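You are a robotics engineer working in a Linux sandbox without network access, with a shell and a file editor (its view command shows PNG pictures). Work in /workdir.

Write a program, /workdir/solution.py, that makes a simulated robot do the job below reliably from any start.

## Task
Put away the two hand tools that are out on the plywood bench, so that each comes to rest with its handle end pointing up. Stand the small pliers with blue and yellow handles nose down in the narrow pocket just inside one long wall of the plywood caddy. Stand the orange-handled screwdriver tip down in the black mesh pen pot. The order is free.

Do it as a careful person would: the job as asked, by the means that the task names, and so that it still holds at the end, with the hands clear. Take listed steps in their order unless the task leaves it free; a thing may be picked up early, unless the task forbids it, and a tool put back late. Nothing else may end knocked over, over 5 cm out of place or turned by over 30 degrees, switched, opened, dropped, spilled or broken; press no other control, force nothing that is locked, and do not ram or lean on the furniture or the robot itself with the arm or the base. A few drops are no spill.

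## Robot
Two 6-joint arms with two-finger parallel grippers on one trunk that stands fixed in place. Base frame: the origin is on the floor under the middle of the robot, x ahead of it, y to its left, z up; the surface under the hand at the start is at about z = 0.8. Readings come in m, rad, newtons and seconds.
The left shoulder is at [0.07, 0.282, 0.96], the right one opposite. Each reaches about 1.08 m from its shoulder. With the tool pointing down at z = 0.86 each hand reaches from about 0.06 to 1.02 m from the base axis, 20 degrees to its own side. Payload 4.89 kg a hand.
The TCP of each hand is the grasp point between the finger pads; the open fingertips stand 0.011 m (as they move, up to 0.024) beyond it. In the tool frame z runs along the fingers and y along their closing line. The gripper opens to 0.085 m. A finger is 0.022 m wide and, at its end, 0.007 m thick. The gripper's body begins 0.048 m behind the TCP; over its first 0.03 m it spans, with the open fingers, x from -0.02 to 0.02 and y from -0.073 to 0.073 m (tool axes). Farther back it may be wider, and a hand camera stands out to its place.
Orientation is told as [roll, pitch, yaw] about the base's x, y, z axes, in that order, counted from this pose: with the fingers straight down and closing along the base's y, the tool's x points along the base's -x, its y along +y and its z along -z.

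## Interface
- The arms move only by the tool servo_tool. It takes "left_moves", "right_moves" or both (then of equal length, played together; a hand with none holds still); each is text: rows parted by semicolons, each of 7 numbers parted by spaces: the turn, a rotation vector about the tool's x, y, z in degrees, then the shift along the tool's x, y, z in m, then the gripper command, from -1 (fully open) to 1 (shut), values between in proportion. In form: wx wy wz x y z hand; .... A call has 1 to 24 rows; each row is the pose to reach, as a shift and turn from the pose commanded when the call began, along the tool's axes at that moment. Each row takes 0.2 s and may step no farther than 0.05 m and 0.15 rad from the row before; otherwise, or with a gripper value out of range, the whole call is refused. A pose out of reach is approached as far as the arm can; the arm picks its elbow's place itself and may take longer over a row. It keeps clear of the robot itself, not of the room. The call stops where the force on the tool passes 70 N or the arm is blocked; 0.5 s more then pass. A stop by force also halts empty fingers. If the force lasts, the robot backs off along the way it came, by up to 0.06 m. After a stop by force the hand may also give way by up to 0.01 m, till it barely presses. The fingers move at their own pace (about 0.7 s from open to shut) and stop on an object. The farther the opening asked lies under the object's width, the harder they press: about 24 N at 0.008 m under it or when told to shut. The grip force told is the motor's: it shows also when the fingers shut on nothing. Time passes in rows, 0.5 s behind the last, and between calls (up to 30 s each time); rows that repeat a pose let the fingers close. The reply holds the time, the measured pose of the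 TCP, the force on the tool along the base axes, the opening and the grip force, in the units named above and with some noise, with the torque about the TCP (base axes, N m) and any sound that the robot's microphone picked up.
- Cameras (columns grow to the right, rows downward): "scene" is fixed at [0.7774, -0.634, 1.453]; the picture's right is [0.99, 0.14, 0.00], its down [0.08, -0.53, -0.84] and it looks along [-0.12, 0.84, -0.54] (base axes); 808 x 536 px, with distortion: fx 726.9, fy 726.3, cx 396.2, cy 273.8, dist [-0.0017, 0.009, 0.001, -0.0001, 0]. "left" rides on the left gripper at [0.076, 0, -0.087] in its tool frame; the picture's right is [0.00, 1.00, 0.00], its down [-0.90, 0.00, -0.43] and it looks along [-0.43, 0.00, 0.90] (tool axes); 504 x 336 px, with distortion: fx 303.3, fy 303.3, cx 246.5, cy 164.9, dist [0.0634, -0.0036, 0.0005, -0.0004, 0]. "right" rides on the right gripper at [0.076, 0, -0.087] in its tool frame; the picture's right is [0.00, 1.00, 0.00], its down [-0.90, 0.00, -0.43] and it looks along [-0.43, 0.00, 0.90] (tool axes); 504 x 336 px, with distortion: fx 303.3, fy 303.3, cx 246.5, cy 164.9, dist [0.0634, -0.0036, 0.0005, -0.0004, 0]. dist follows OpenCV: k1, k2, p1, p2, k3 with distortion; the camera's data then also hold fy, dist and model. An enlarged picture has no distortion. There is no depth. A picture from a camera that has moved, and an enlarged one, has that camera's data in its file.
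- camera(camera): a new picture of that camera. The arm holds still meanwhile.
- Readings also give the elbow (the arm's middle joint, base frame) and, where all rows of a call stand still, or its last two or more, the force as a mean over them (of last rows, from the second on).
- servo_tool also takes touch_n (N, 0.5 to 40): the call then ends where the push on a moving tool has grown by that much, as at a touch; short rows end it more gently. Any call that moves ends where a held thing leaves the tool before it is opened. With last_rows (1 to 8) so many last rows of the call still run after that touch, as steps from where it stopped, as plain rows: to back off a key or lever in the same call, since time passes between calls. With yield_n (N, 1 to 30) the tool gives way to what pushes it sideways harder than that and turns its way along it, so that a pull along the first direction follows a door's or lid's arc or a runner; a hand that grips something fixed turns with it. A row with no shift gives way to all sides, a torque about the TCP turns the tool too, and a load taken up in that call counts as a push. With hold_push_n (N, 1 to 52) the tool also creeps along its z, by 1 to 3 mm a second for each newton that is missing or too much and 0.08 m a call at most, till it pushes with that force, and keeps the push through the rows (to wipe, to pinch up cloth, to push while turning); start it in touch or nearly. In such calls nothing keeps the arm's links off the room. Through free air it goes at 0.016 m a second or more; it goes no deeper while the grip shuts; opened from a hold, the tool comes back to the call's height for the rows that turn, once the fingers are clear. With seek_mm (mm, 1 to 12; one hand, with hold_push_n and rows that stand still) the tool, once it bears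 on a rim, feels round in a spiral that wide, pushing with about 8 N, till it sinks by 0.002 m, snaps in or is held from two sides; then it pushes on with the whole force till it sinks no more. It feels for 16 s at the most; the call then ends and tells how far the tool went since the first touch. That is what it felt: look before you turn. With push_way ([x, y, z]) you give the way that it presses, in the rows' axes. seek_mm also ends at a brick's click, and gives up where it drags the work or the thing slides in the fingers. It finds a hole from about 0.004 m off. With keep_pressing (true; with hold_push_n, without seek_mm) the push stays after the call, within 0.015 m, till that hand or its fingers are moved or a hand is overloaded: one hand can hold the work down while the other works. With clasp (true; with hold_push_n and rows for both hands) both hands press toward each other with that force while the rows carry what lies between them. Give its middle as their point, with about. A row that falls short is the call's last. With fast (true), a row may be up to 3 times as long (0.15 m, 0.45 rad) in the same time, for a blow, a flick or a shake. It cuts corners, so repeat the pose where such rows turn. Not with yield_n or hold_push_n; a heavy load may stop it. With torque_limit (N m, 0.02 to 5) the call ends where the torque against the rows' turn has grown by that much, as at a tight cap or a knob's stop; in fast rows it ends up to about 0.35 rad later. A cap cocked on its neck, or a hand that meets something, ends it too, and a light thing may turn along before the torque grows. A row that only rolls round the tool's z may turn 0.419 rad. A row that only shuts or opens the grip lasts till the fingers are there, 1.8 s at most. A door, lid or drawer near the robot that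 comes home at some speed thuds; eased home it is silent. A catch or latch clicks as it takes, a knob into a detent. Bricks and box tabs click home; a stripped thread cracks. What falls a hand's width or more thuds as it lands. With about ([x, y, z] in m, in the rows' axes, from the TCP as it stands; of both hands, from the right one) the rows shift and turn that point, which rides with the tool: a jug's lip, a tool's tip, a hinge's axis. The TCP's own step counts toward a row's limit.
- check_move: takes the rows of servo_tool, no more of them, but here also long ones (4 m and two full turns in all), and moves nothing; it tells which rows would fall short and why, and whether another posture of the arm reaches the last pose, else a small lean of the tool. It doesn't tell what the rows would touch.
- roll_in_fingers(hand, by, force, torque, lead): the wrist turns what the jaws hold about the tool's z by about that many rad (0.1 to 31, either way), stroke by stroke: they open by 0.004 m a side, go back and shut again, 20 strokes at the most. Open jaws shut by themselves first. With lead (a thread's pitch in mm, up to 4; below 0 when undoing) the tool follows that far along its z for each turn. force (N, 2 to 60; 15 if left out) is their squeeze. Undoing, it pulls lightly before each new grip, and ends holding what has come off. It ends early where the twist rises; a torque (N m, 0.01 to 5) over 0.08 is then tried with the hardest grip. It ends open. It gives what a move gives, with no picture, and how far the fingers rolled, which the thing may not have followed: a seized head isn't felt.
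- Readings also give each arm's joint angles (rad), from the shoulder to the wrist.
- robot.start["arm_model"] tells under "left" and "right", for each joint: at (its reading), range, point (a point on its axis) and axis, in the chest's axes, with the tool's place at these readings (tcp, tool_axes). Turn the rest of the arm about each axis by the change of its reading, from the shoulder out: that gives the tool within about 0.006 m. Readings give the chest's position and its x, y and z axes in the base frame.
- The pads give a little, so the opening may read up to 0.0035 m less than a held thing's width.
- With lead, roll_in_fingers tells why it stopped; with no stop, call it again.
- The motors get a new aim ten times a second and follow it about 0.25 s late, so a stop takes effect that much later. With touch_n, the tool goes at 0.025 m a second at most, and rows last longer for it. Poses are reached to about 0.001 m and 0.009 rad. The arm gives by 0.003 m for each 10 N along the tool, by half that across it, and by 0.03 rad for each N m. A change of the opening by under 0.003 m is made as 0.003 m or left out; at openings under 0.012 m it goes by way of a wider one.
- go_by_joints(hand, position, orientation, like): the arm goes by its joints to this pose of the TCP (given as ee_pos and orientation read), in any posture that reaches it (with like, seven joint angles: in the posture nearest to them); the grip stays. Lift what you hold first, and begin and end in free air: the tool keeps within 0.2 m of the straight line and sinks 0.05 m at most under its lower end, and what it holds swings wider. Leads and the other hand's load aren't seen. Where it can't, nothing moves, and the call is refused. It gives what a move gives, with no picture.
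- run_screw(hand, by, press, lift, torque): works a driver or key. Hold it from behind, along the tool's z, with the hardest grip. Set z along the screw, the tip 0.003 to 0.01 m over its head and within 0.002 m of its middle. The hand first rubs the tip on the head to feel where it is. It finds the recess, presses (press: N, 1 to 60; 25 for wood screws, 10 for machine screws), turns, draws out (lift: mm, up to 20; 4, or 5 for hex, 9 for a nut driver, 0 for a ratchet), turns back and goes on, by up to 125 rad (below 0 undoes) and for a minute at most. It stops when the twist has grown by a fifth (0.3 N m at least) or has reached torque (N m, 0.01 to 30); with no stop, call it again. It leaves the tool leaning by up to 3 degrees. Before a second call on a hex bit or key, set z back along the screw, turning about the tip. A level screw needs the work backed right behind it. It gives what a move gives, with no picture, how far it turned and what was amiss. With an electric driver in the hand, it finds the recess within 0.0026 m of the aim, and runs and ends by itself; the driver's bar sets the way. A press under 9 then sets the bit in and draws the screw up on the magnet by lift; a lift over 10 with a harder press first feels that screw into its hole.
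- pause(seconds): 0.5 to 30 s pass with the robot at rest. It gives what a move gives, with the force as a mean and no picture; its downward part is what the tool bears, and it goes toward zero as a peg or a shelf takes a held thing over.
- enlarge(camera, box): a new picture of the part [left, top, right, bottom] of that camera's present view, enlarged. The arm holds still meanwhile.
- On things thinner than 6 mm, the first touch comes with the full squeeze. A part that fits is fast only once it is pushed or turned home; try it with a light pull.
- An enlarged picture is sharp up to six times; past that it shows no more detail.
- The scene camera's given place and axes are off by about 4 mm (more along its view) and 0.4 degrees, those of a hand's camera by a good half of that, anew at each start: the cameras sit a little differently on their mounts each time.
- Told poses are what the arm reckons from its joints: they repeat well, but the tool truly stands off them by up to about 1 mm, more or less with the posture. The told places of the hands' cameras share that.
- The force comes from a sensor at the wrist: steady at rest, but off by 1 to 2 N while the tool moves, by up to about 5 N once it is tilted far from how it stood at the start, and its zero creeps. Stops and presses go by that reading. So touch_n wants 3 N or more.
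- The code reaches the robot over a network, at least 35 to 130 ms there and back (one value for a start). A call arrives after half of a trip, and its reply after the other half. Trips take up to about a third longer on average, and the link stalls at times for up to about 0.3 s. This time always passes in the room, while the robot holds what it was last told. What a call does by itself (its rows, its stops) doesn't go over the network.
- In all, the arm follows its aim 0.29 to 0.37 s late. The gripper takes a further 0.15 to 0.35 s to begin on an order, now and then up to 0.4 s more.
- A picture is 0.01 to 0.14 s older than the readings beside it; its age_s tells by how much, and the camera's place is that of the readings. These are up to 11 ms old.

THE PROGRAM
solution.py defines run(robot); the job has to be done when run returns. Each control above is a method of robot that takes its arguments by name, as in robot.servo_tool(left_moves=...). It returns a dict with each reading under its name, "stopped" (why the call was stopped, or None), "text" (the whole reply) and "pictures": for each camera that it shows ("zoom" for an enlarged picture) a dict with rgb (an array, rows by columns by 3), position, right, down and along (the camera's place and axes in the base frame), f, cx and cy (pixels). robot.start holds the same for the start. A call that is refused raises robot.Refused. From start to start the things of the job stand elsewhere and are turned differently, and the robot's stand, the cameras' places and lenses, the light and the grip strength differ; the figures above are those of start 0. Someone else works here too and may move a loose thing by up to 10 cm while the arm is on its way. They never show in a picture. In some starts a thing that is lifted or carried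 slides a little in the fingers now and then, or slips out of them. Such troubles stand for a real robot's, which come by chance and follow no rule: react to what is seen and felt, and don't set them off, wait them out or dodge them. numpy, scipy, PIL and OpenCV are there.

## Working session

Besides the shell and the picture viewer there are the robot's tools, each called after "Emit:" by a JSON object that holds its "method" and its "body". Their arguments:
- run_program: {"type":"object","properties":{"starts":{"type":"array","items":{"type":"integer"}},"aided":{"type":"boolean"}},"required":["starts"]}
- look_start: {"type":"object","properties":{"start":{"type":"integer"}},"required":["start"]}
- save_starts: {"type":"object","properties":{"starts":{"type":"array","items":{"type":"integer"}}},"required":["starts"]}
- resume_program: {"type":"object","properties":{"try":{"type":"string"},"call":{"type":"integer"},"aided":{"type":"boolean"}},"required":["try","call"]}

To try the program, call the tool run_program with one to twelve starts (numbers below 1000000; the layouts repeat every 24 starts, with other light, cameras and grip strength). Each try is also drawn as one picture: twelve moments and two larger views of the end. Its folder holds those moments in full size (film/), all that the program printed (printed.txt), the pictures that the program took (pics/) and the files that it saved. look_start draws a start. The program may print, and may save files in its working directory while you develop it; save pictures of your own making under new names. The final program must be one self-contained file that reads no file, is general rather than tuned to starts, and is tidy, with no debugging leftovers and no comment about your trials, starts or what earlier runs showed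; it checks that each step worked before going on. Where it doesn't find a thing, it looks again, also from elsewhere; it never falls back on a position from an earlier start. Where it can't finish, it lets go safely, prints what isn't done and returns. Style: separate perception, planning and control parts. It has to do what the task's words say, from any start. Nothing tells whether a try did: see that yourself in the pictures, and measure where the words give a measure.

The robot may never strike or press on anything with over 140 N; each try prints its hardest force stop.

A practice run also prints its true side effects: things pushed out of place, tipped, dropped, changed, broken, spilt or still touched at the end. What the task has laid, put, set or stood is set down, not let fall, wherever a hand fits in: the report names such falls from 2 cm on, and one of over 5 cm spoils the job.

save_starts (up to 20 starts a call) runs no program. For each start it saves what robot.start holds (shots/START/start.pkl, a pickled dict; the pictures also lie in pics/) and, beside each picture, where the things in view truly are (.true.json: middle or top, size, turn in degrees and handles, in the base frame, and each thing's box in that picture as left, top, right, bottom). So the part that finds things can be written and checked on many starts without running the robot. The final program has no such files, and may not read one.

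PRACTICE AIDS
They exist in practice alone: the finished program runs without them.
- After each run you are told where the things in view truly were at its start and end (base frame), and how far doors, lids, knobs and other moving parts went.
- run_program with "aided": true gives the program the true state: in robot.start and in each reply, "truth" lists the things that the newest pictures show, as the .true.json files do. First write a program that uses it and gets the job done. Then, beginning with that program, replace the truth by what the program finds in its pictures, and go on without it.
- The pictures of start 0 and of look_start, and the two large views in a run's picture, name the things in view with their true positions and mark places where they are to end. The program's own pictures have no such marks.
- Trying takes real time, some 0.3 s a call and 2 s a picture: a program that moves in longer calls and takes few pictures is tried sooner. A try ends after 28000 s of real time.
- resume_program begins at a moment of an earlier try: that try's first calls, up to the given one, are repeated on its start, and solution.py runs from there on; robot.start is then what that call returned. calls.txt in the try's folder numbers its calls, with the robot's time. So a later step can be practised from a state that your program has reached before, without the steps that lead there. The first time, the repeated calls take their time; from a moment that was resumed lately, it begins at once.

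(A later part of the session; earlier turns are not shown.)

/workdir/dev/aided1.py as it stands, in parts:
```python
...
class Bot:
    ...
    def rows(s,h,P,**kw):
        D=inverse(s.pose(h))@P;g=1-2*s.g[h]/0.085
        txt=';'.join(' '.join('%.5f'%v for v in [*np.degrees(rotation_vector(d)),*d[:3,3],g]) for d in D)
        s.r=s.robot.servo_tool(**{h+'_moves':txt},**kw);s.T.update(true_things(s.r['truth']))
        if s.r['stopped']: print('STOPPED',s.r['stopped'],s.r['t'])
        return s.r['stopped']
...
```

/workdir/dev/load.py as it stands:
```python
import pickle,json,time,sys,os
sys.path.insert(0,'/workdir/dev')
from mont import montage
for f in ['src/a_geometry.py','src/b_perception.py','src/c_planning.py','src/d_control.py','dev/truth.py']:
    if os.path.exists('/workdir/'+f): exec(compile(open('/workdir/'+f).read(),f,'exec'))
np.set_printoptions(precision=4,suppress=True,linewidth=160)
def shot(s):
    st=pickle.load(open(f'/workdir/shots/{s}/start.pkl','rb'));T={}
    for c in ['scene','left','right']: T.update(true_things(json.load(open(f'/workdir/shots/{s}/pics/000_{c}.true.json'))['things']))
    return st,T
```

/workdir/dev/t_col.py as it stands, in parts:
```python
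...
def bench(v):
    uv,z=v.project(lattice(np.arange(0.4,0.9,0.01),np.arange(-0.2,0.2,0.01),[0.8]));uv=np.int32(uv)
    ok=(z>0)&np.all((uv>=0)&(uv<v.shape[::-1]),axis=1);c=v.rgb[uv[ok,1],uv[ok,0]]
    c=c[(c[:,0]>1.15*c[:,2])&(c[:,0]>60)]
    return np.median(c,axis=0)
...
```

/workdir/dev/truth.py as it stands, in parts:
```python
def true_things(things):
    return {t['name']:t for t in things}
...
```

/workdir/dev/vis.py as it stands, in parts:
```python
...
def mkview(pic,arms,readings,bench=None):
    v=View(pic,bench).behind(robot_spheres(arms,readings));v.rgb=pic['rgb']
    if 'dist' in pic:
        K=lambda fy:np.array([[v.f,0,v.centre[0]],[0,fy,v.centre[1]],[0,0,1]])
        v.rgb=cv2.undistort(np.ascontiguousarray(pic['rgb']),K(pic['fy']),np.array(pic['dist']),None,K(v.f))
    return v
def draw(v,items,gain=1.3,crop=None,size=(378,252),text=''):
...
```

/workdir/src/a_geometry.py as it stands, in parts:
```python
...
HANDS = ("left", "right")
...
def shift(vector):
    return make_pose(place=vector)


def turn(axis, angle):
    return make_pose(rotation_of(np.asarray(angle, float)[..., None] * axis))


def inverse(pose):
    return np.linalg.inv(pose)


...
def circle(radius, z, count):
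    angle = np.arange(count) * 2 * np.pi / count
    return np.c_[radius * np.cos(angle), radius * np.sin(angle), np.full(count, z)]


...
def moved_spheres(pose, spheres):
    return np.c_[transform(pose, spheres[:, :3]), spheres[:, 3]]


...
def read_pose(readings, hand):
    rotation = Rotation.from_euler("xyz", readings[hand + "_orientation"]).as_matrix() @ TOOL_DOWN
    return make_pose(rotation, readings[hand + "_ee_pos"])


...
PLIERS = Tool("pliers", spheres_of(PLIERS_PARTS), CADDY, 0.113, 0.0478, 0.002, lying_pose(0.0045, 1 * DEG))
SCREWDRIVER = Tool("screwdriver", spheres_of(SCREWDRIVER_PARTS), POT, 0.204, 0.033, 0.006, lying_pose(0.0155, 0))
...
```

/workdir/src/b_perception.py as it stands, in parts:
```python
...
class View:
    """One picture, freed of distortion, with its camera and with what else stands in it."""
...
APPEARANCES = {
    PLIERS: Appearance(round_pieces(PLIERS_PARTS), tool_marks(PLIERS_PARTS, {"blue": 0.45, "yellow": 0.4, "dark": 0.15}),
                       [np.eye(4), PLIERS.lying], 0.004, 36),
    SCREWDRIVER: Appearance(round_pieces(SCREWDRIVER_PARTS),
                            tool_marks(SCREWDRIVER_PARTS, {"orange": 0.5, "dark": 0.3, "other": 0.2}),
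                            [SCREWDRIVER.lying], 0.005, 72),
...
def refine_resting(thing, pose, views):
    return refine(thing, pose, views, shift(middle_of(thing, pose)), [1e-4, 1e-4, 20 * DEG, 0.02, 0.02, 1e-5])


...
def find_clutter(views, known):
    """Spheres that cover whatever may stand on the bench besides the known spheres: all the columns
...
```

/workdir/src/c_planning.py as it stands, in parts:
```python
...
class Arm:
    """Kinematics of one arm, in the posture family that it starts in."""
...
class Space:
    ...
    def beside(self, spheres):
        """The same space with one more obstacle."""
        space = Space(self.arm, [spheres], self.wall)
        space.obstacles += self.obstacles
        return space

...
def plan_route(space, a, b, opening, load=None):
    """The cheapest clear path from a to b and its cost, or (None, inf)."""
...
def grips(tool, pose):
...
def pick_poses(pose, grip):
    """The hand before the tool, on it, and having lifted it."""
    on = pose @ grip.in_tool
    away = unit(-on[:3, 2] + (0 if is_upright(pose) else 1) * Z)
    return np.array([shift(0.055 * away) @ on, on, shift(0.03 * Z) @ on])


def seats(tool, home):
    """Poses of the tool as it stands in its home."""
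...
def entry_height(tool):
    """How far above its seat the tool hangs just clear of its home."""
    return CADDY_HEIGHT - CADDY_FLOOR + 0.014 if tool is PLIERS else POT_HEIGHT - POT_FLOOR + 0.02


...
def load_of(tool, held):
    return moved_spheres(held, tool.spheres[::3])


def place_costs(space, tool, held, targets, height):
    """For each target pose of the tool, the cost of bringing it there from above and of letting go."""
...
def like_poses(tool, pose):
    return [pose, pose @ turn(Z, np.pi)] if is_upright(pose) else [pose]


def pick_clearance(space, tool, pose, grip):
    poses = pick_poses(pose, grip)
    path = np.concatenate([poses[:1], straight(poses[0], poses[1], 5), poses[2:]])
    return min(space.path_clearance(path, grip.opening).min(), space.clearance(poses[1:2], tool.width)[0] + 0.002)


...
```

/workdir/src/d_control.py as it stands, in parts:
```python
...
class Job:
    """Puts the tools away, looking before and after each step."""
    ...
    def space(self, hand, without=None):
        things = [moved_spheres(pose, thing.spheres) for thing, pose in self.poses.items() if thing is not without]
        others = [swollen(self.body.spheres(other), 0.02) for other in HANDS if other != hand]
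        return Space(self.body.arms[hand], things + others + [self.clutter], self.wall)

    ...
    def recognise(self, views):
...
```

View /workdir/runs/009_start25/film.png

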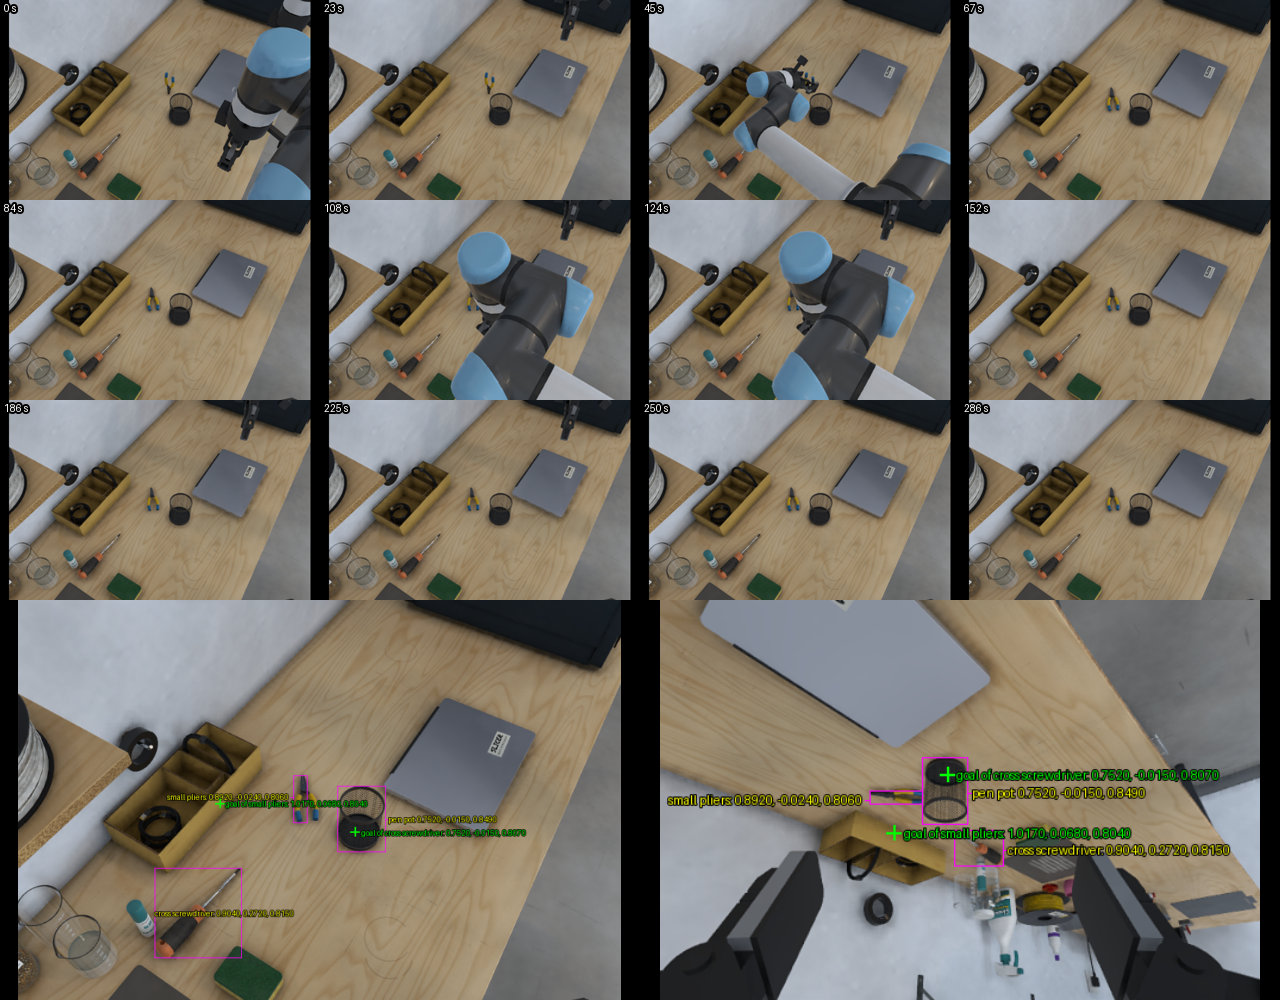

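```bash
cd /workdir; cat > dev/rec.py <<'EOF'
exec(open('/workdir/dev/load.py').read())
exec(open('/workdir/dev/vis.py').read())
class Fake:
    Refused=ValueError
    def __init__(s,start): s.start=start
class Rec:
    def __init__(s,name):
        s.R=pickle.load(open(f'/workdir/runs/{name}/rec.pkl','rb'));s.start=s.R[0][2]
        s.arms={h:Arm(s.start,h) for h in HANDS};s.bench={}
        for i,(n,k,r) in enumerate(s.R):
            if n=='camera' and k['camera'] not in s.bench: s.bench[k['camera']]=View(r['pictures'][k['camera']]).bench_colour
    def readings(s,i):
        while 'left_ee_pos' not in s.R[i][2]: i-=1
        return s.R[i][2]
    def view(s,i):
        n,k,r=s.R[i];c=k['camera'];v=mkview(r['pictures'][c],s.arms,s.readings(i),s.bench[c]);v.cam=c;v.i=i;return v
    def cams(s,a,b): return [i for i in range(a,min(b+1,len(s.R))) if s.R[i][0]=='camera']
    def truth(s,a,b=None):
        T={}
        for i in range(a,(b or a)+1):
            t=s.R[i][2].get('truth')
            if t: T.update(true_things(t['things'] if isinstance(t,dict) else t))
        return T
    def job(s,i):
        j=Job(Fake(s.start));j.body.readings=s.readings(i);return j
    def surveys(s):
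        """lists of picture numbers that start with a scene picture followed by left,right"""
        out=[]
        for i,(n,k,r) in enumerate(s.R):
            if n=='camera' and k['camera']=='scene' and i+2<len(s.R) and s.R[i+1][1].get('camera')=='left' and s.R[i+2][1].get('camera')=='right':
                L=[i,i+1,i+2];j=i+3
                while j+1<len(s.R) and s.R[j+1][0]=='camera' and s.R[j][0]=='servo_tool' and read_pose(s.R[j][2],s.R[j+1][1]['camera'])[2,3]>1.1: L.append(j+1);j+=2
                out.append(L)
        return out
def topview(job,extra=(),name='dev/m1.png',size=900):
    im=np.full((size,size,3),255,np.uint8);k=size/1.1
    def px(p): return int((0.55-p[1])*k),int((1.25-p[0])*k)
    for sp in job.clutter[np.argsort(job.clutter[:,2])]:
        c=int(np.clip((sp[2]-0.8)/0.1,0,1)*255);cv2.circle(im,px(sp),int(sp[3]*k),(255-c,100,c),-1)
    for t,p in job.poses.items():
        for sp in moved_spheres(p,t.spheres): cv2.circle(im,px(sp),max(1,int(sp[3]*k)),(0,120,0),-1)
    for S in extra:
        for sp in S: cv2.circle(im,px(sp),max(1,int(sp[3]*k)),(0,0,0),1)
    if name: cv2.imwrite('/workdir/'+name,im)
    return im
EOF
cat > dev/t1.py <<'EOF'
exec(open('/workdir/dev/rec.py').read())
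ims=[]
for name,k in [('009_start25',1),('009_start39',-1),('009_start45',-1),('009_start46',4)]:
    r=Rec(name);L=r.surveys()[k];print(name,L)
    V=[r.view(i) for i in L];j=r.job(L[0]);j.recognise(V)
    j.clutter=find_clutter(V[1:],[moved_spheres(p,t.spheres) for t,p in j.poses.items()])
    ims.append(topview(j,name=None,size=600))
    pickle.dump(({t.name:p for t,p in j.poses.items()},j.clutter,j.wall,L[0]),open(f'/tmp/{name}.pkl','wb'))
cv2.imwrite('dev/m1.png',np.vstack([np.hstack(ims[:2]),np.hstack(ims[2:])]))
EOF
python dev/t1.py
```

```text
009_start25 [26, 27, 28, 30, 32]
009_start39 [138, 139, 140, 142, 144]
009_start45 [118, 119, 120, 122, 124]
009_start46 [89, 90, 91, 93, 95, 97, 99]
```

View /workdir/dev/m1.png

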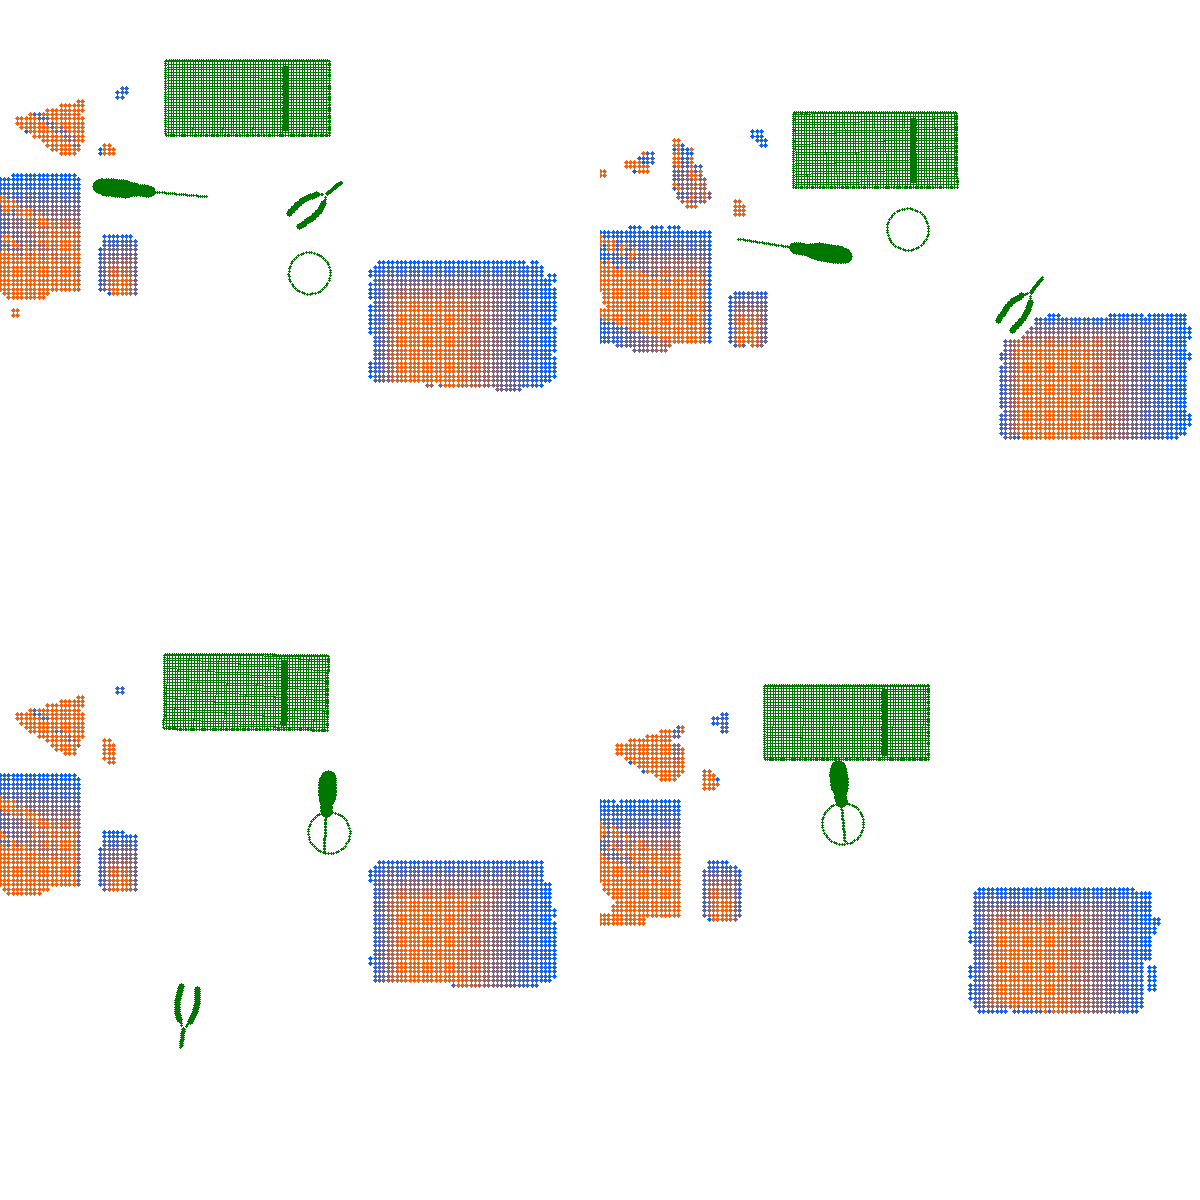

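```bash
cd /workdir; cat > dev/t2.py <<'EOF'
exec(open('/workdir/dev/rec.py').read())
TH={t.name:t for t in APPEARANCES}
def getjob(name):
    r=Rec(name);P,cl,wall,i=pickle.load(open(f'/tmp/{name}.pkl','rb'));j=r.job(i);j.poses={TH[n]:p for n,p in P.items()};j.clutter=cl;j.wall=wall;return j
def diag(j,tool):
    pose=j.poses[tool];targets=seats(tool,j.poses[tool.home]);height=entry_height(tool)
    for hand in HANDS:
        sp=j.space(hand,tool);rows=[]
        for v,g in itertools.product(like_poses(tool,pose),grips(tool,pose)):
            free=pick_clearance(sp,tool,v,g);pc=place_costs(sp,tool,inverse(g.in_tool),targets,height)
            ro=go=None
            if free>0.001 and np.isfinite(pc.min()):
                b,on,l=pick_poses(v,g)
                ro=plan_route(sp.beside(moved_spheres(pose,tool.spheres)),j.body.pose(hand),b,g.opening)[1]
                go=plan_route(sp,l,(shift(height*Z)@targets@g.in_tool)[pc.argmin()],tool.width,load_of(tool,inverse(g.in_tool)))[1]
            rows.append((round(np.degrees(np.arccos(-g.in_tool[2,2]))),round(g.opening,3),round(free*1000,1),round(pc.min(),1),ro and round(ro,1),go and round(go,1)))
        print(tool.name,hand,[tuple(float(x) if x is not None else None for x in r) for r in rows][:: 1 if tool is PLIERS else 5])
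if __name__=='__main__':
  for name,tool in [('009_start25',PLIERS),('009_start45',PLIERS),('009_start25',SCREWDRIVER),('009_start39',SCREWDRIVER)]:
    print(name);diag(getjob(name),tool)
EOF
python dev/t2.py
```

```text
009_start25
pliers left [(30.0, 0.072, -82.0, inf, None, None), (30.0, 0.062, -82.0, inf, None, None), (34.0, 0.072, -52.2, inf, None, None), (34.0, 0.062, -52.2, inf, None, None), (38.0, 0.072, -22.5, inf, None, None), (38.0, 0.062, -22.5, inf, None, None), (42.0, 0.072, -13.8, inf, None, None), (42.0, 0.062, -12.6, inf, None, None), (46.0, 0.072, -14.0, 0.6, None, None), (46.0, 0.062, -12.9, 0.6, None, None), (50.0, 0.072, -13.8, 0.6, None, None), (50.0, 0.062, -13.9, 0.6, None, None), (54.0, 0.072, -13.7, 0.6, None, None), (54.0, 0.062, -14.7, 0.6, None, None), (58.0, 0.072, -14.2, 0.8, None, None), (58.0, 0.062, -14.7, 0.8, None, None), (62.0, 0.072, -14.0, 0.9, None, None), (62.0, 0.062, -13.4, 0.9, None, None)]
pliers right [(30.0, 0.072, -82.0, inf, None, None), (30.0, 0.062, -82.0, inf, None, None), (34.0, 0.072, -52.2, inf, None, None), (34.0, 0.062, -52.2, inf, None, None), (38.0, 0.072, -22.5, inf, None, None), (38.0, 0.062, -22.5, inf, None, None), (42.0, 0.072, -13.8, inf, None, None), (42.0, 0.062, -12.6, inf, None, None), (46.0, 0.072, -14.0, inf, None, None), (46.0, 0.062, -12.9, inf, None, None), (50.0, 0.072, -13.8, inf, None, None), (50.0, 0.062, -13.9, inf, None, None), (54.0, 0.072, -13.7, inf, None, None), (54.0, 0.062, -14.7, inf, None, None), (58.0, 0.072, -14.2, inf, None, None), (58.0, 0.062, -14.7, inf, None, None), (62.0, 0.072, -14.0, inf, None, None), (62.0, 0.062, -13.4, inf, None, None)]
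009_start45
pliers left [(30.0, 0.072, -inf, inf, None, None), (30.0, 0.062, -inf, inf, None, None), (34.0, 0.072, -inf, inf, None, None), (34.0, 0.062, -inf, inf, None, None), (38.0, 0.072, -inf, inf, None, None), (38.0, 0.062, -inf, inf, None, None), (42.0, 0.072, -inf, inf, None, None), (42.0, 0.062, -inf, inf, None, None), (46.0, 0.072, -inf, 0.6, None, None), (46.0, 0.062, -inf, 0.6, None, None), (50.0, 0.072, -inf, 0.6, None, None), (50.0, 0.062, -inf, 0.6, None, None), (54.0, 0.072, -inf, 0.7, None, None), (54.0, 0.062, -inf, 0.7, None, None), (58.0, 0.072, -inf, 0.8, None, None), (58.0, 0.062, -inf, 0.8, None, None), (62.0, 0.072, -inf, 1.0, None, None), (62.0, 0.062, -inf, 1.0, None, None)]
pliers right [(30.0, 0.072, -inf, inf, None, None), (30.0, 0.062, -inf, inf, None, None), (34.0, 0.072, -inf, inf, None, None), (34.0, 0.062, -inf, inf, None, None), (38.0, 0.072, -inf, inf, None, None), (38.0, 0.062, -inf, inf, None, None), (42.0, 0.072, -inf, inf, None, None), (42.0, 0.062, -inf, inf, None, None), (46.0, 0.072, 20.4, inf, None, None), (46.0, 0.062, 20.4, inf, None, None), (50.0, 0.072, 20.3, inf, None, None), (50.0, 0.062, 20.3, inf, None, None), (54.0, 0.072, 20.2, inf, None, None), (54.0, 0.062, 20.2, inf, None, None), (58.0, 0.072, 19.9, inf, None, None), (58.0, 0.062, 19.9, inf, None, None), (62.0, 0.072, 19.6, inf, None, None), (62.0, 0.062, 19.6, inf, None, None)]
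009_start25
screwdriver left [(45.0, 0.059, -10.6, 0.0, None, None), (45.0, 0.045, -8.7, 0.0, None, None), (45.0, 0.059, -16.1, 0.0, None, None), (55.0, 0.045, -12.6, 0.0, None, None), (55.0, 0.059, -7.5, 0.1, None, None), (65.0, 0.045, -12.1, 0.1, None, None), (65.0, 0.059, -11.3, 0.0, None, None), (65.0, 0.045, -10.0, 0.0, None, None), (75.0, 0.059, -8.8, 0.2, None, None), (75.0, 0.045, -9.5, 0.2, None, None), (85.0, 0.059, 9.2, 0.0, inf, inf), (85.0, 0.045, -3.7, 0.0, None, None), (95.0, 0.059, 18.1, 0.6, inf, 2.7), (95.0, 0.045, 7.6, 0.6, inf, 3.6), (95.0, 0.059, -5.7, 0.0, None, None), (105.0, 0.045, 22.1, inf, None, None), (105.0, 0.059, 1.5, inf, None, None)]
screwdriver right [(45.0, 0.059, -inf, 0.0, None, None), (45.0, 0.045, -inf, 0.0, None, None), (45.0, 0.059, -inf, 0.0, None, None), (55.0, 0.045, -inf, 0.0, None, None), (55.0, 0.059, -inf, 0.1, None, None), (65.0, 0.045, -inf, 0.1, None, None), (65.0, 0.059, -inf, 0.0, None, None), (65.0, 0.045, -inf, 0.0, None, None), (75.0, 0.059, -inf, 0.2, None, None), (75.0, 0.045, -inf, 0.2, None, None), (85.0, 0.059, -inf, 0.4, None, None), (85.0, 0.045, -inf, 0.2, None, None), (95.0, 0.059, -inf, 0.7, None, None), (95.0, 0.045, -inf, 0.6, None, None), (95.0, 0.059, -inf, 0.4, None, None), (105.0, 0.045, -inf, inf, None, None), (105.0, 0.059, -inf, inf, None, None)]
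009_start39
screwdriver left [(45.0, 0.059, 0.2, inf, None, None), (45.0, 0.045, 0.1, inf, None, None), (45.0, 0.059, -3.0, inf, None, None), (55.0, 0.045, 16.5, inf, None, None), (55.0, 0.059, 0.2, inf, None, None), (65.0, 0.045, 10.6, inf, None, None), (65.0, 0.059, 23.3, inf, None, None), (65.0, 0.045, 23.3, inf, None, None), (75.0, 0.059, 12.7, inf, None, None), (75.0, 0.045, 6.2, inf, None, None), (85.0, 0.059, 17.9, 0.0, inf, 4.3), (85.0, 0.045, 17.9, 0.0, inf, inf), (95.0, 0.059, 17.9, 0.6, inf, inf), (95.0, 0.045, 17.9, 2.4, inf, 13.3), (95.0, 0.059, 17.9, 0.0, inf, 4.9), (105.0, 0.045, 22.1, inf, None, None), (105.0, 0.059, 22.1, inf, None, None)]
screwdriver right [(45.0, 0.059, 0.2, inf, None, None), (45.0, 0.045, 0.1, inf, None, None), (45.0, 0.059, -0.7, inf, None, None), (55.0, 0.045, 24.1, inf, None, None), (55.0, 0.059, 0.2, inf, None, None), (65.0, 0.045, 10.6, inf, None, None), (65.0, 0.059, 23.3, inf, None, None), (65.0, 0.045, 23.3, inf, None, None), (75.0, 0.059, 12.7, inf, None, None), (75.0, 0.045, 6.2, inf, None, None), (85.0, 0.059, -inf, 0.0, None, None), (85.0, 0.045, 18.0, 0.0, inf, inf), (95.0, 0.059, -inf, 0.6, None, None), (95.0, 0.045, -inf, 2.4, None, None), (95.0, 0.059, -inf, 0.2, None, None), (105.0, 0.045, -inf, inf, None, None), (105.0, 0.059, -inf, inf, None, None)]
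```

```bash
cd /workdir; for s in 46 43; do echo == $s; grep -v "camera {\|rows=\|find_among.*None" runs/009_start$s/log.txt | cut -c1-110 | head -48; done
```

```text
== 46
survey []
  find_on_bench caddy: sup=0.58 ext=7.03 [0.9693 0.0681 0.8   ] z[-0.  0.  1.] y[ 0.003  1.    -0.   ] (1.0s)
  find_on_bench pen pot: sup=0.45 ext=1.61 [0.8397 0.1079 0.8   ] z[-0.  0.  1.] y[ 0.008  1.    -0.   ] (0.6s
  find_on_bench pliers: sup=0.72 ext=1.12 [0.7115 0.0433 0.8   ] z[-0.  0.  1.] y[1.    0.005 0.   ] (1.2s)
  find_on_bench screwdriver: sup=0.74 ext=1.37 [ 0.7576 -0.021   0.8155] z[0.037 0.999 0.   ] y[-0.999  0.037 
  find_on_bench caddy: sup=0.58 ext=11.09 [0.9687 0.0669 0.8   ] z[-0.  0.  1.] y[ 0.004  1.    -0.   ] (1.3s)
  find_on_bench pen pot: sup=0.51 ext=2.62 [0.8387 0.1059 0.8   ] z[-0.  0.  1.] y[-0.028  1.    -0.   ] (1.0s
  find_on_bench pliers: sup=0.74 ext=1.73 [0.7113 0.042  0.8   ] z[-0.  0.  1.] y[1.    0.003 0.   ] (0.7s)
  find_on_bench screwdriver: sup=0.78 ext=2.43 [ 0.7581 -0.0219  0.8155] z[0.036 0.999 0.   ] y[-0.999  0.036 
take ['pliers']
choose_pick ['pliers']
  pick left cost=4.98 pen=0.32 open=0.072 grip=[-0.0096  0.      0.1021] z[ 0.766  0.    -0.643] y[ 0. -1.  0.
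  find_again pliers: sup=0.80 ext=0.28 [0.7098 0.0422 0.8   ] z[0. 0. 1.] y[ 1.     0.007 -0.   ] (0.0s)
  find_again pliers: sup=0.66 ext=0.25 [0.71   0.0428 0.8   ] z[-0.  0.  1.] y[1.    0.026 0.   ] (0.0s)
lift ['left']
  find_in_hand pliers: sup=0.72 ext=0.23 [0.7095 0.0396 0.8291] z[0.017 0.026 1.   ] y[ 0.999  0.027 -0.018] (
insert ['left']
carry ['left']
  find_in_hand pliers: sup=0.83 ext=0.23 [0.9664 0.0632 0.8795] z[0.032 0.089 0.996] y[ 0.001  0.996 -0.089] (
  find_pocket : sup=0.78 ext=1.16 [0.9683 0.0671 0.7974] z[0. 0. 1.] y[ 0.004  1.    -0.   ] (0.0s)
  find_in_hand pliers: sup=0.81 ext=0.24 [0.9675 0.0634 0.8191] z[0.005 0.091 0.996] y[ 0.005  0.996 -0.091] (
  find_pocket : sup=0.77 ext=1.12 [0.9685 0.0674 0.7973] z[0.001 0.    1.   ] y[ 0.006  1.    -0.   ] (0.0s)
release ['left']
survey []
  find_on_bench caddy: sup=0.52 ext=10.37 [0.9686 0.0665 0.8   ] z[-0.  0.  1.] y[ 0.003  1.    -0.   ] (1.4s)
  find_on_bench pen pot: sup=0.52 ext=2.63 [0.8393 0.1056 0.8   ] z[-0.  0.  1.] y[-0.009  1.    -0.   ] (1.0s
  find_on_bench pliers: sup=0.50 ext=1.89 [0.9727 0.0721 0.8   ] z[0. 0. 1.] y[-0.003  1.    -0.   ] (1.4s)
  find_among pliers: sup=0.59 ext=1.83 [0.9742 0.0602 0.8016] z[-0.027  0.121  0.992] y[-0.005  0.993 -0.121] 
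  find_on_bench screwdriver: sup=0.85 ext=2.41 [ 0.7583 -0.022   0.8155] z[0.036 0.999 0.   ] y[-0.999  0.036 
take ['screwdriver']
choose_pick ['screwdriver']
  pick left cost=7.75 pen=3.27 open=0.045 grip=[-0.0127  0.      0.1734] z[ 0.966  0.    -0.259] y[-0.  1.  0.
  find_again screwdriver: sup=0.95 ext=0.40 [ 0.7612 -0.0205  0.8155] z[0.015 1.    0.   ] y[-1.     0.015  0.
  find_again screwdriver: sup=0.94 ext=0.37 [ 0.7617 -0.0206  0.8155] z[0.011 1.    0.   ] y[-1.     0.011  0.
lift ['left']
  find_in_hand screwdriver: sup=0.89 ext=0.35 [ 0.7596 -0.0209  0.8503] z[ 0.029  0.999 -0.023] y[-0.998  0.03
insert ['left']
carry ['left']
  find_in_hand screwdriver: sup=0.60 ext=0.93 [0.8441 0.1047 0.9173] z[0.273 0.01  0.962] y[-0.017  1.    -0.0
  find_again pen pot: sup=0.52 ext=0.90 [0.8412 0.1095 0.8   ] z[-0.  0.  1.] y[-0.08   0.997 -0.   ] (0.1s)
  find_in_hand screwdriver: sup=0.65 ext=0.92 [0.8449 0.1081 0.8193] z[0.267 0.009 0.964] y[-0.063  0.998  0.0
  find_again pen pot: sup=0.57 ext=0.81 [0.8416 0.1086 0.8   ] z[-0. -0.  1.] y[-0.229  0.973 -0.   ] (0.1s)
release ['left']
survey []
  find_on_bench caddy: sup=0.48 ext=10.11 [0.9689 0.067  0.8   ] z[-0.  0.  1.] y[ 0.003  1.    -0.   ] (1.6s)
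  find_on_bench pen pot: sup=0.50 ext=2.49 [0.8399 0.1048 0.8   ] z[-0.  0.  1.] y[-0.091  0.996 -0.   ] (0.9s
  find_on_bench pliers: None (1.2s)
  find_on_bench screwdriver: None (1.0s)
== 43
survey []
  find_on_bench caddy: sup=0.60 ext=7.26 [0.9633 0.0678 0.8   ] z[-0. -0.  1.] y[0.006 1.    0.   ] (0.9s)
  find_on_bench pen pot: None (0.7s)
  find_on_bench pliers: sup=0.70 ext=1.06 [0.6692 0.0265 0.8   ] z[0. 0. 1.] y[ 0.678  0.735 -0.   ] (0.9s)
  find_on_bench screwdriver: sup=0.72 ext=1.38 [ 0.7265 -0.0035  0.8155] z[0.154 0.988 0.   ] y[-0.988  0.154 
  find_on_bench caddy: sup=0.61 ext=11.43 [0.965  0.0666 0.8   ] z[-0. -0.  1.] y[0.006 1.    0.   ] (1.5s)
  find_on_bench pen pot: sup=0.48 ext=2.69 [0.8912 0.1468 0.8   ] z[-0. -0.  1.] y[0.008 1.    0.   ] (1.2s)
  find_on_bench pliers: sup=0.70 ext=1.69 [0.6701 0.0262 0.8   ] z[-0.  0.  1.] y[0.67  0.742 0.   ] (1.5s)
  find_on_bench screwdriver: sup=0.81 ext=2.43 [ 0.7252 -0.004   0.8155] z[0.174 0.985 0.   ] y[-0.985  0.174 
take ['pliers']
choose_pick ['pliers']
  pick right cost=3.49 pen=0.32 open=0.072 grip=[-0.0096  0.      0.1021] z[ 0.766  0.    -0.643] y[ 0. -1.  0
  find_again pliers: sup=0.86 ext=0.28 [0.6721 0.0249 0.8   ] z[-0.  0.  1.] y[ 0.705  0.71  -0.   ] (0.0s)
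  find_again pliers: sup=0.77 ext=0.25 [0.6719 0.0245 0.8   ] z[-0.  0.  1.] y[0.708 0.706 0.   ] (0.0s)
lift ['right']
  find_in_hand pliers: sup=0.71 ext=0.23 [0.6727 0.0231 0.8301] z[-0.011  0.021  1.   ] y[ 0.719  0.694 -0.007
insert ['right']
carry ['right']
  find_in_hand pliers: sup=0.77 ext=0.24 [0.9635 0.0636 0.8798] z[0.02  0.08  0.997] y[-0.023  0.997 -0.08 ] (
  find_pocket : sup=0.74 ext=1.16 [0.9688 0.0668 0.7991] z[ 0. -0.  1.] y[0.001 1.    0.   ] (0.0s)
  find_in_hand pliers: sup=0.78 ext=0.24 [0.969  0.0631 0.8785] z[-0.     0.085  0.996] y[-0.001  0.996 -0.085
  find_pocket : sup=0.73 ext=1.16 [0.9689 0.0663 0.7993] z[ 0.    -0.001  1.   ] y[-0.002  1.     0.001] (0.0s
  find_in_hand pliers: sup=0.76 ext=0.24 [0.9686 0.064  0.8221] z[0.007 0.086 0.996] y[ 0.005  0.996 -0.086] (
  find_pocket : sup=0.75 ext=1.13 [0.9693 0.0663 0.7989] z[ 0.    -0.001  1.   ] y[-0.001  1.     0.001] (0.0s
release ['right']
survey []
  find_on_bench caddy: sup=0.55 ext=10.56 [0.9646 0.067  0.8   ] z[-0. -0.  1.] y[0.005 1.    0.   ] (1.5s)
  find_on_bench pen pot: sup=0.45 ext=2.30 [0.8904 0.149  0.8   ] z[-0. -0.  1.] y[-0.034  0.999  0.   ] (1.0s
  find_on_bench pliers: sup=0.48 ext=1.99 [0.9653 0.0727 0.8   ] z[0. 0. 1.] y[ 0.04  -0.999  0.   ] (1.3s)
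  find_among pliers: sup=0.51 ext=2.04 [0.9565 0.0607 0.808 ] z[0.058 0.113 0.992] y[-0.033  0.993 -0.111] (0.
  find_on_bench screwdriver: sup=0.83 ext=2.42 [ 0.725  -0.0035  0.8155] z[0.171 0.985 0.   ] y[-0.985  0.171 
take ['screwdriver']
choose_pick ['screwdriver']
  pick left cost=3.02 pen=2.17 open=0.059 grip=[-0.0115  0.      0.156 ] z[ 0.996  0.    -0.087] y[-0.  1.  0.
  find_again screwdriver: None (0.0s)
 SETBACK in take: the screwdriver is not where it was seen before
recover []
survey []
  find_on_bench caddy: sup=0.56 ext=9.92 [0.9644 0.0669 0.8   ] z[-0. -0.  1.] y[0.004 1.    0.   ] (1.5s)
  find_on_bench pen pot: sup=0.44 ext=2.07 [0.8899 0.1487 0.8   ] z[-0. -0.  1.] y[-0.142  0.99   0.   ] (1.0s
  find_on_bench pliers: None (1.4s)
  find_among pliers: sup=0.53 ext=1.83 [0.9571 0.0602 0.8087] z[0.053 0.116 0.992] y[-0.024  0.993 -0.115] (0.
  find_on_bench screwdriver: sup=0.78 ext=2.31 [ 0.794  -0.0626  0.8155] z[0.174 0.985 0.   ] y[-0.985  0.174 
take ['screwdriver']
choose_pick ['screwdriver']
  pick left cost=7.90 pen=3.43 open=0.059 grip=[-0.0127  0.      0.1666] z[0.966 0.    0.259] y[ 0.  1. -0.] (
  find_again screwdriver: sup=0.94 ext=0.29 [ 0.7991 -0.0599  0.8155] z[0.159 0.987 0.   ] y[-0.987  0.159 -0.
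  find_again screwdriver: sup=0.84 ext=0.23 [ 0.7994 -0.0603  0.8155] z[0.155 0.988 0.   ] y[-0.988  0.155 -0.
```

```bash
cd /workdir; for s in 29 45; do echo == $s; grep -v "camera {\|find_among.*None\|find_on_bench [cs]\|find_on_bench pen" runs/009_start$s/log.txt | cut -c1-130 | awk '/^take/{n++} n>=1 && n<=2' | head -48; done
```

```text
== 29
take ['pliers']
choose_pick ['pliers']
  pick left cost=3.94 pen=0.16 open=0.072 grip=[-0.009   0.      0.1027] z[ 0.719  0.    -0.695] y[ 0. -1.  0.] (1.6s)
   [12] t=29.0 left rows=1 pos=[0.4341 0.3399 1.2118] open=0.0723 F=[1.0, -0.3, -0.7] stop=None 
   [13] t=34.5 left rows=24 pos=[ 0.6321 -0.2064  0.9412] open=0.0723 F=[-1.4, -0.1, -0.2] stop=None 
  find_again pliers: sup=0.81 ext=0.26 [ 0.6766 -0.1767  0.8   ] z[ 0. -0.  1.] y[-0.547  0.837  0.   ] (0.1s)
   [15] t=38.1 left rows=14 pos=[ 0.6689 -0.1817  0.903 ] open=0.0723 F=[-2.0, -0.3, 0.9] stop=None 
  find_again pliers: sup=0.74 ext=0.24 [ 0.6774 -0.1759  0.8   ] z[ 0. -0.  1.] y[-0.506  0.863  0.   ] (0.0s)
   [17] t=40.2 left rows=1 pos=[ 0.6688 -0.1818  0.9031] open=0.0475 F=[-2.0, -0.5, 0.6] stop=None 
lift ['left']
   [18] t=42.1 left rows=6 pos=[ 0.6688 -0.1814  0.9326] open=0.0475 F=[-1.5, -0.7, -1.0] stop=None 
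  find_in_hand pliers: sup=0.76 ext=0.22 [ 0.6776 -0.1747  0.8294] z[-0.013 -0.016  1.   ] y[-0.541  0.841  0.006] (0.0s)
insert ['left']
carry ['left']
 SETBACK in carry: no clear way to carry the pliers
 SETBACK in insert: no clear way to carry the pliers
recover []
lay_down ['left']
lift ['left']
   [20] t=44.1 left rows=6 pos=[ 0.6687 -0.1816  0.9628] open=0.0475 F=[-1.4, 0.4, -0.4] stop=None 
carry ['left']
   [21] t=48.1 left rows=16 pos=[ 0.5471 -0.0009  0.8594] open=0.0472 F=[-0.5, 1.9, -1.4] stop=None 
   [22] t=51.5 left rows=22 pos=[ 0.5462 -0.0006  0.8236] open=0.0472 F=[-1.1, 1.6, 0.7] stop=stopped in row 14 (left hand): the f
release ['left']
   [23] t=52.8 left rows=1 pos=[ 0.5461 -0.0006  0.8236] open=0.0561 F=[-1.4, 2.2, -0.7] stop=None 
   [24] t=55.0 left rows=8 pos=[ 0.5747 -0.0004  0.8647] open=0.0561 F=[-0.6, 1.7, -1.1] stop=None 
   [25] t=57.5 left rows=9 pos=[ 0.5971 -0.0006  0.9206] open=0.0561 F=[-1.8, 1.2, -0.9] stop=None 
survey []
   [26] t=62.7 left rows=22 pos=[0.4355 0.3395 1.2126] open=0.0561 F=[1.4, -1.5, -0.8] stop=None 
   [30] t=65.8 left rows=11 pos=[0.6494 0.1957 1.1374] open=0.0561 F=[0.5, 1.1, -0.5] stop=None 
   [32] t=68.8 right rows=11 pos=[ 0.648  -0.1942  1.1382] open=0.0851 F=[0.4, 0.6, 0.0] stop=None 
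  find_on_bench pliers: sup=0.81 ext=1.86 [ 0.4397 -0.0055  0.8045] z[0.999 0.044 0.017] y[-0.044  0.999 -0.   ] (0.7s)
   [34] t=76.2 left rows=11 pos=[0.4339 0.3401 1.2125] open=0.0561 F=[1.5, -0.8, -1.1] stop=None 
   [35] t=79.1 right rows=11 pos=[ 0.4338 -0.3398  1.2125] open=0.0851 F=[1.5, -0.1, 0.4] stop=None 
take ['pliers']
choose_pick ['pliers']
  pick left cost=1.49 pen=0.32 open=0.072 grip=[-0.019   0.      0.1079] z[ 0.766  0.    -0.643] y[ 0. -1.  0.] (1.3s)
   [36] t=81.7 left rows=1 pos=[0.4343 0.34   1.2124] open=0.0719 F=[1.7, -0.7, -1.0] stop=None 
   [37] t=86.7 left rows=22 pos=[0.5659 0.0007 0.8769] open=0.0719 F=[-1.2, 1.6, -0.1] stop=None 
  find_again pliers: sup=0.68 ext=0.31 [ 0.4453 -0.004   0.8045] z[0.999 0.038 0.017] y[-0.038  0.999 -0.   ] (0.0s)
   [39] t=90.5 left rows=15 pos=[ 0.5534 -0.0003  0.8261] open=0.0719 F=[-0.8, 1.6, -0.6] stop=None 
  find_again pliers: None (0.0s)
 SETBACK in take: the pliers is not where it was seen before
recover []
   [41] t=93.1 left rows=9 pos=[0.5735 0.0007 0.8824] open=0.0719 F=[-0.3, 1.7, -0.1] stop=None 
survey []
   [42] t=98.4 left rows=22 pos=[0.434  0.3414 1.2104] open=0.0719 F=[0.4, -0.7, 0.0] stop=None 
   [46] t=101.5 left rows=11 pos=[0.6485 0.1953 1.1377] open=0.0719 F=[0.0, 1.0, -0.2] stop=None 
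== 45
take ['pliers']
choose_pick ['pliers']
  pick left cost=4.88 pen=0.32 open=0.072 grip=[-0.0096  0.      0.1021] z[ 0.766  0.    -0.643] y[ 0. -1.  0.] (1.9s)
   [12] t=30.4 left rows=1 pos=[0.4349 0.3397 1.2129] open=0.0725 F=[0.9, -0.3, -0.7] stop=None 
   [13] t=35.9 left rows=24 pos=[0.5446 0.1766 1.0107] open=0.0725 F=[0.5, 1.0, -0.3] stop=None 
   [14] t=38.7 left rows=10 pos=[0.5876 0.1165 0.9371] open=0.0725 F=[0.7, -0.8, 0.2] stop=None 
  find_again pliers: sup=0.90 ext=0.28 [0.6253 0.0838 0.8   ] z[-0.  0.  1.] y[ 0.618  0.786 -0.   ] (0.0s)
   [16] t=42.5 left rows=14 pos=[0.6181 0.0897 0.9017] open=0.0725 F=[0.7, -0.7, 0.8] stop=None 
  find_again pliers: sup=0.74 ext=0.25 [0.6253 0.0839 0.8   ] z[-0.  0.  1.] y[ 0.623  0.782 -0.   ] (0.0s)
   [18] t=44.9 left rows=1 pos=[0.618  0.0897 0.9019] open=0.048 F=[0.3, -0.2, 1.0] stop=None 
lift ['left']
   [19] t=46.9 left rows=6 pos=[0.618  0.0898 0.932 ] open=0.048 F=[0.5, -0.4, -1.9] stop=None 
  find_in_hand pliers: sup=0.72 ext=0.24 [0.6268 0.0829 0.8331] z[-0.002  0.036  0.999] y[ 0.609  0.793 -0.028] (0.3s)
insert ['left']
carry ['left']
   [21] t=53.2 left rows=24 pos=[0.8012 0.0875 0.958 ] open=0.0477 F=[0.4, -0.1, -0.7] stop=None 
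   [22] t=58.8 left rows=24 pos=[0.9377 0.0904 0.9987] open=0.0477 F=[0.2, -1.2, -0.8] stop=None 
   [23] t=61.4 left rows=9 pos=[1.014  0.07   0.9789] open=0.0477 F=[1.2, -0.9, -0.6] stop=None 
  find_in_hand pliers: sup=0.78 ext=0.22 [1.0247 0.0654 0.8794] z[-0.028  0.071  0.997] y[-0.109  0.991 -0.073] (0.1s)
  find_pocket : sup=0.78 ext=1.23 [1.0181 0.0709 0.8016] z[-0.  0.  1.] y[ 0.001  1.    -0.   ] (0.0s)
carry ['left']
 SETBACK in carry: no clear way to carry the pliers
 SETBACK in insert: no clear way to carry the pliers
recover []
lay_down ['left']
lift ['left']
   [25] t=63.6 left rows=6 pos=[1.0142 0.0698 1.0087] open=0.0477 F=[0.4, -1.0, -1.2] stop=None 
carry ['left']
   [26] t=69.5 left rows=24 pos=[0.4198 0.3041 0.9556] open=0.0471 F=[-0.5, -0.1, -2.1] stop=None 
   [27] t=72.4 left rows=11 pos=[0.5327 0.2689 0.8584] open=0.0471 F=[-0.5, -0.1, -3.1] stop=None 
   [28] t=75.6 left rows=22 pos=[0.5321 0.2688 0.8273] open=0.0471 F=[-0.4, 0.1, 0.5] stop=stopped in row 13 (left hand): the forc
release ['left']
   [29] t=77.0 left rows=1 pos=[0.532  0.2688 0.8273] open=0.0555 F=[-0.4, 0.4, -1.2] stop=None 
   [30] t=79.3 left rows=8 pos=[0.5485 0.2912 0.8692] open=0.0555 F=[0.0, 0.1, -1.4] stop=None 
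   [31] t=81.9 left rows=9 pos=[0.5619 0.3089 0.9255] open=0.0555 F=[-1.2, -0.6, -2.7] stop=None 
survey []
   [32] t=86.0 left rows=16 pos=[0.4336 0.3399 1.2112] open=0.0555 F=[0.7, -0.1, -0.7] stop=None 
   [36] t=89.5 left rows=11 pos=[0.6492 0.1952 1.1382] open=0.0555 F=[0.1, -0.2, -0.7] stop=None 
   [38] t=92.7 right rows=11 pos=[ 0.6486 -0.1952  1.138 ] open=0.0853 F=[0.3, 0.5, 1.3] stop=None 
  find_on_bench pliers: sup=0.70 ext=1.55 [0.4682 0.2038 0.8045] z[0.738 0.675 0.017] y[-0.675  0.738  0.   ] (1.2s)
   [40] t=100.2 left rows=11 pos=[0.4339 0.3389 1.2118] open=0.0555 F=[0.0, -0.3, -1.0] stop=None 
   [41] t=103.3 right rows=11 pos=[ 0.4349 -0.34    1.2122] open=0.0853 F=[1.9, -0.4, 1.5] stop=None 
take ['pliers']
choose_pick ['pliers']
  pick left cost=1.53 pen=0.32 open=0.072 grip=[-0.019   0.      0.1079] z[ 0.766  0.    -0.643] y[ 0. -1.  0.] (1.2s)
   [42] t=105.9 left rows=1 pos=[0.4339 0.3389 1.2117] open=0.0716 F=[0.3, -0.2, 0.2] stop=None 
   [43] t=109.8 left rows=16 pos=[0.5601 0.2894 0.8771] open=0.0716 F=[-0.4, -0.2, -1.9] stop=None 
  find_again pliers: None (0.0s)
```

```bash
cd /workdir; cat > dev/t3.py <<'EOF'
exec(open('/workdir/dev/rec.py').read())
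def ev(v):
    e=v.evidence;return np.uint8(255*np.clip(np.dstack([e['blue']+0.4*e['dark'],e['yellow']+0.4*e['dark'],np.maximum(e['orange'],e['yellow'])+0.4*e['dark']]),0,1))
rows=[]
for name,i,pose in [('009_start29',38,shift([0.4453,-0.004,0.8])@turn(Z,0.038)@PLIERS.lying),('009_start29',40,shift([0.4453,-0.004,0.8])@turn(Z,0.038)@PLIERS.lying),('009_start45',44,shift([0.4682,0.2038,0.8])@turn(Z,np.arctan2(.675,.738))@PLIERS.lying)]:
    r=Rec(name);v=r.view(i);print({k:r.truth(i)[k] for k in ('small pliers','pliers handle') if k in r.truth(i)})
    f=refine_resting(PLIERS,pose,[v]);print(f)
    rows.append(np.hstack([draw(v,[(PLIERS,pose)],size=(504,336)),draw(v,[(PLIERS,f.pose)],size=(504,336)),ev(v)]))
cv2.imwrite('dev/m1.png',np.vstack(rows))
EOF
python dev/t3.py
```

```text
{'small pliers': {'name': 'small pliers', 'centre': [0.5, -0.011, 0.806], 'size': [0.033, 0.012, 0.113], 'yaw': -88.0, 'tilt': 90, 'foot_top_z': [0.8, 0.812]}, 'pliers handle': {'name': 'pliers handle', 'centre': [0.515, 0.011, 0.806], 'moves': 'turns', 'axis': [0.0, 0.0, 1.0], 'pivot': [0.48, -0.003, 0.806], 'now': 0.0, 'shut_open': [0.0, 28.0]}}
Fit(pose=array([[ 0.0174, -0.0392,  0.9991,  0.4455],
       [ 0.0007,  0.9992,  0.0392, -0.0041],
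       [-0.9998, -0.    ,  0.0175,  0.8045],
       [ 0.    ,  0.    ,  0.    ,  1.    ]]), support=0.6836138330094642, extent=0.30937342661089773)
{'small pliers': {'name': 'small pliers', 'centre': [0.5, -0.011, 0.806], 'size': [0.033, 0.012, 0.113], 'yaw': -88.0, 'tilt': 90, 'foot_top_z': [0.8, 0.812]}, 'pliers handle': {'name': 'pliers handle', 'centre': [0.515, 0.011, 0.806], 'moves': 'turns', 'axis': [0.0, 0.0, 1.0], 'pivot': [0.48, -0.003, 0.806], 'now': 0.0, 'shut_open': [0.0, 28.0]}}
Fit(pose=array([[ 0.0174, -0.0432,  0.9989,  0.4479],
       [ 0.0008,  0.9991,  0.0432, -0.0047],
       [-0.9998,  0.    ,  0.0175,  0.8045],
       [ 0.    ,  0.    ,  0.    ,  1.    ]]), support=0.36510270353032637, extent=0.2638188106489265)
{'small pliers': {'name': 'small pliers', 'centre': [0.48, 0.198, 0.806], 'size': [0.033, 0.012, 0.113], 'yaw': -98.0, 'tilt': 90, 'foot_top_z': [0.8, 0.812]}, 'pliers handle': {'name': 'pliers handle', 'centre': [0.498, 0.218, 0.806], 'moves': 'turns', 'axis': [0.0, 0.0, 1.0], 'pivot': [0.461, 0.209, 0.806], 'now': 0.0, 'shut_open': [0.0, 28.0]}}
Fit(pose=array([[ 0.013 , -0.6686,  0.7435,  0.4701],
       [ 0.0117,  0.7436,  0.6685,  0.2027],
       [-0.9998, -0.    ,  0.0175,  0.8045],
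       [ 0.    ,  0.    ,  0.    ,  1.    ]]), support=0.04538737877886348, extent=0.3047520950276531)
```

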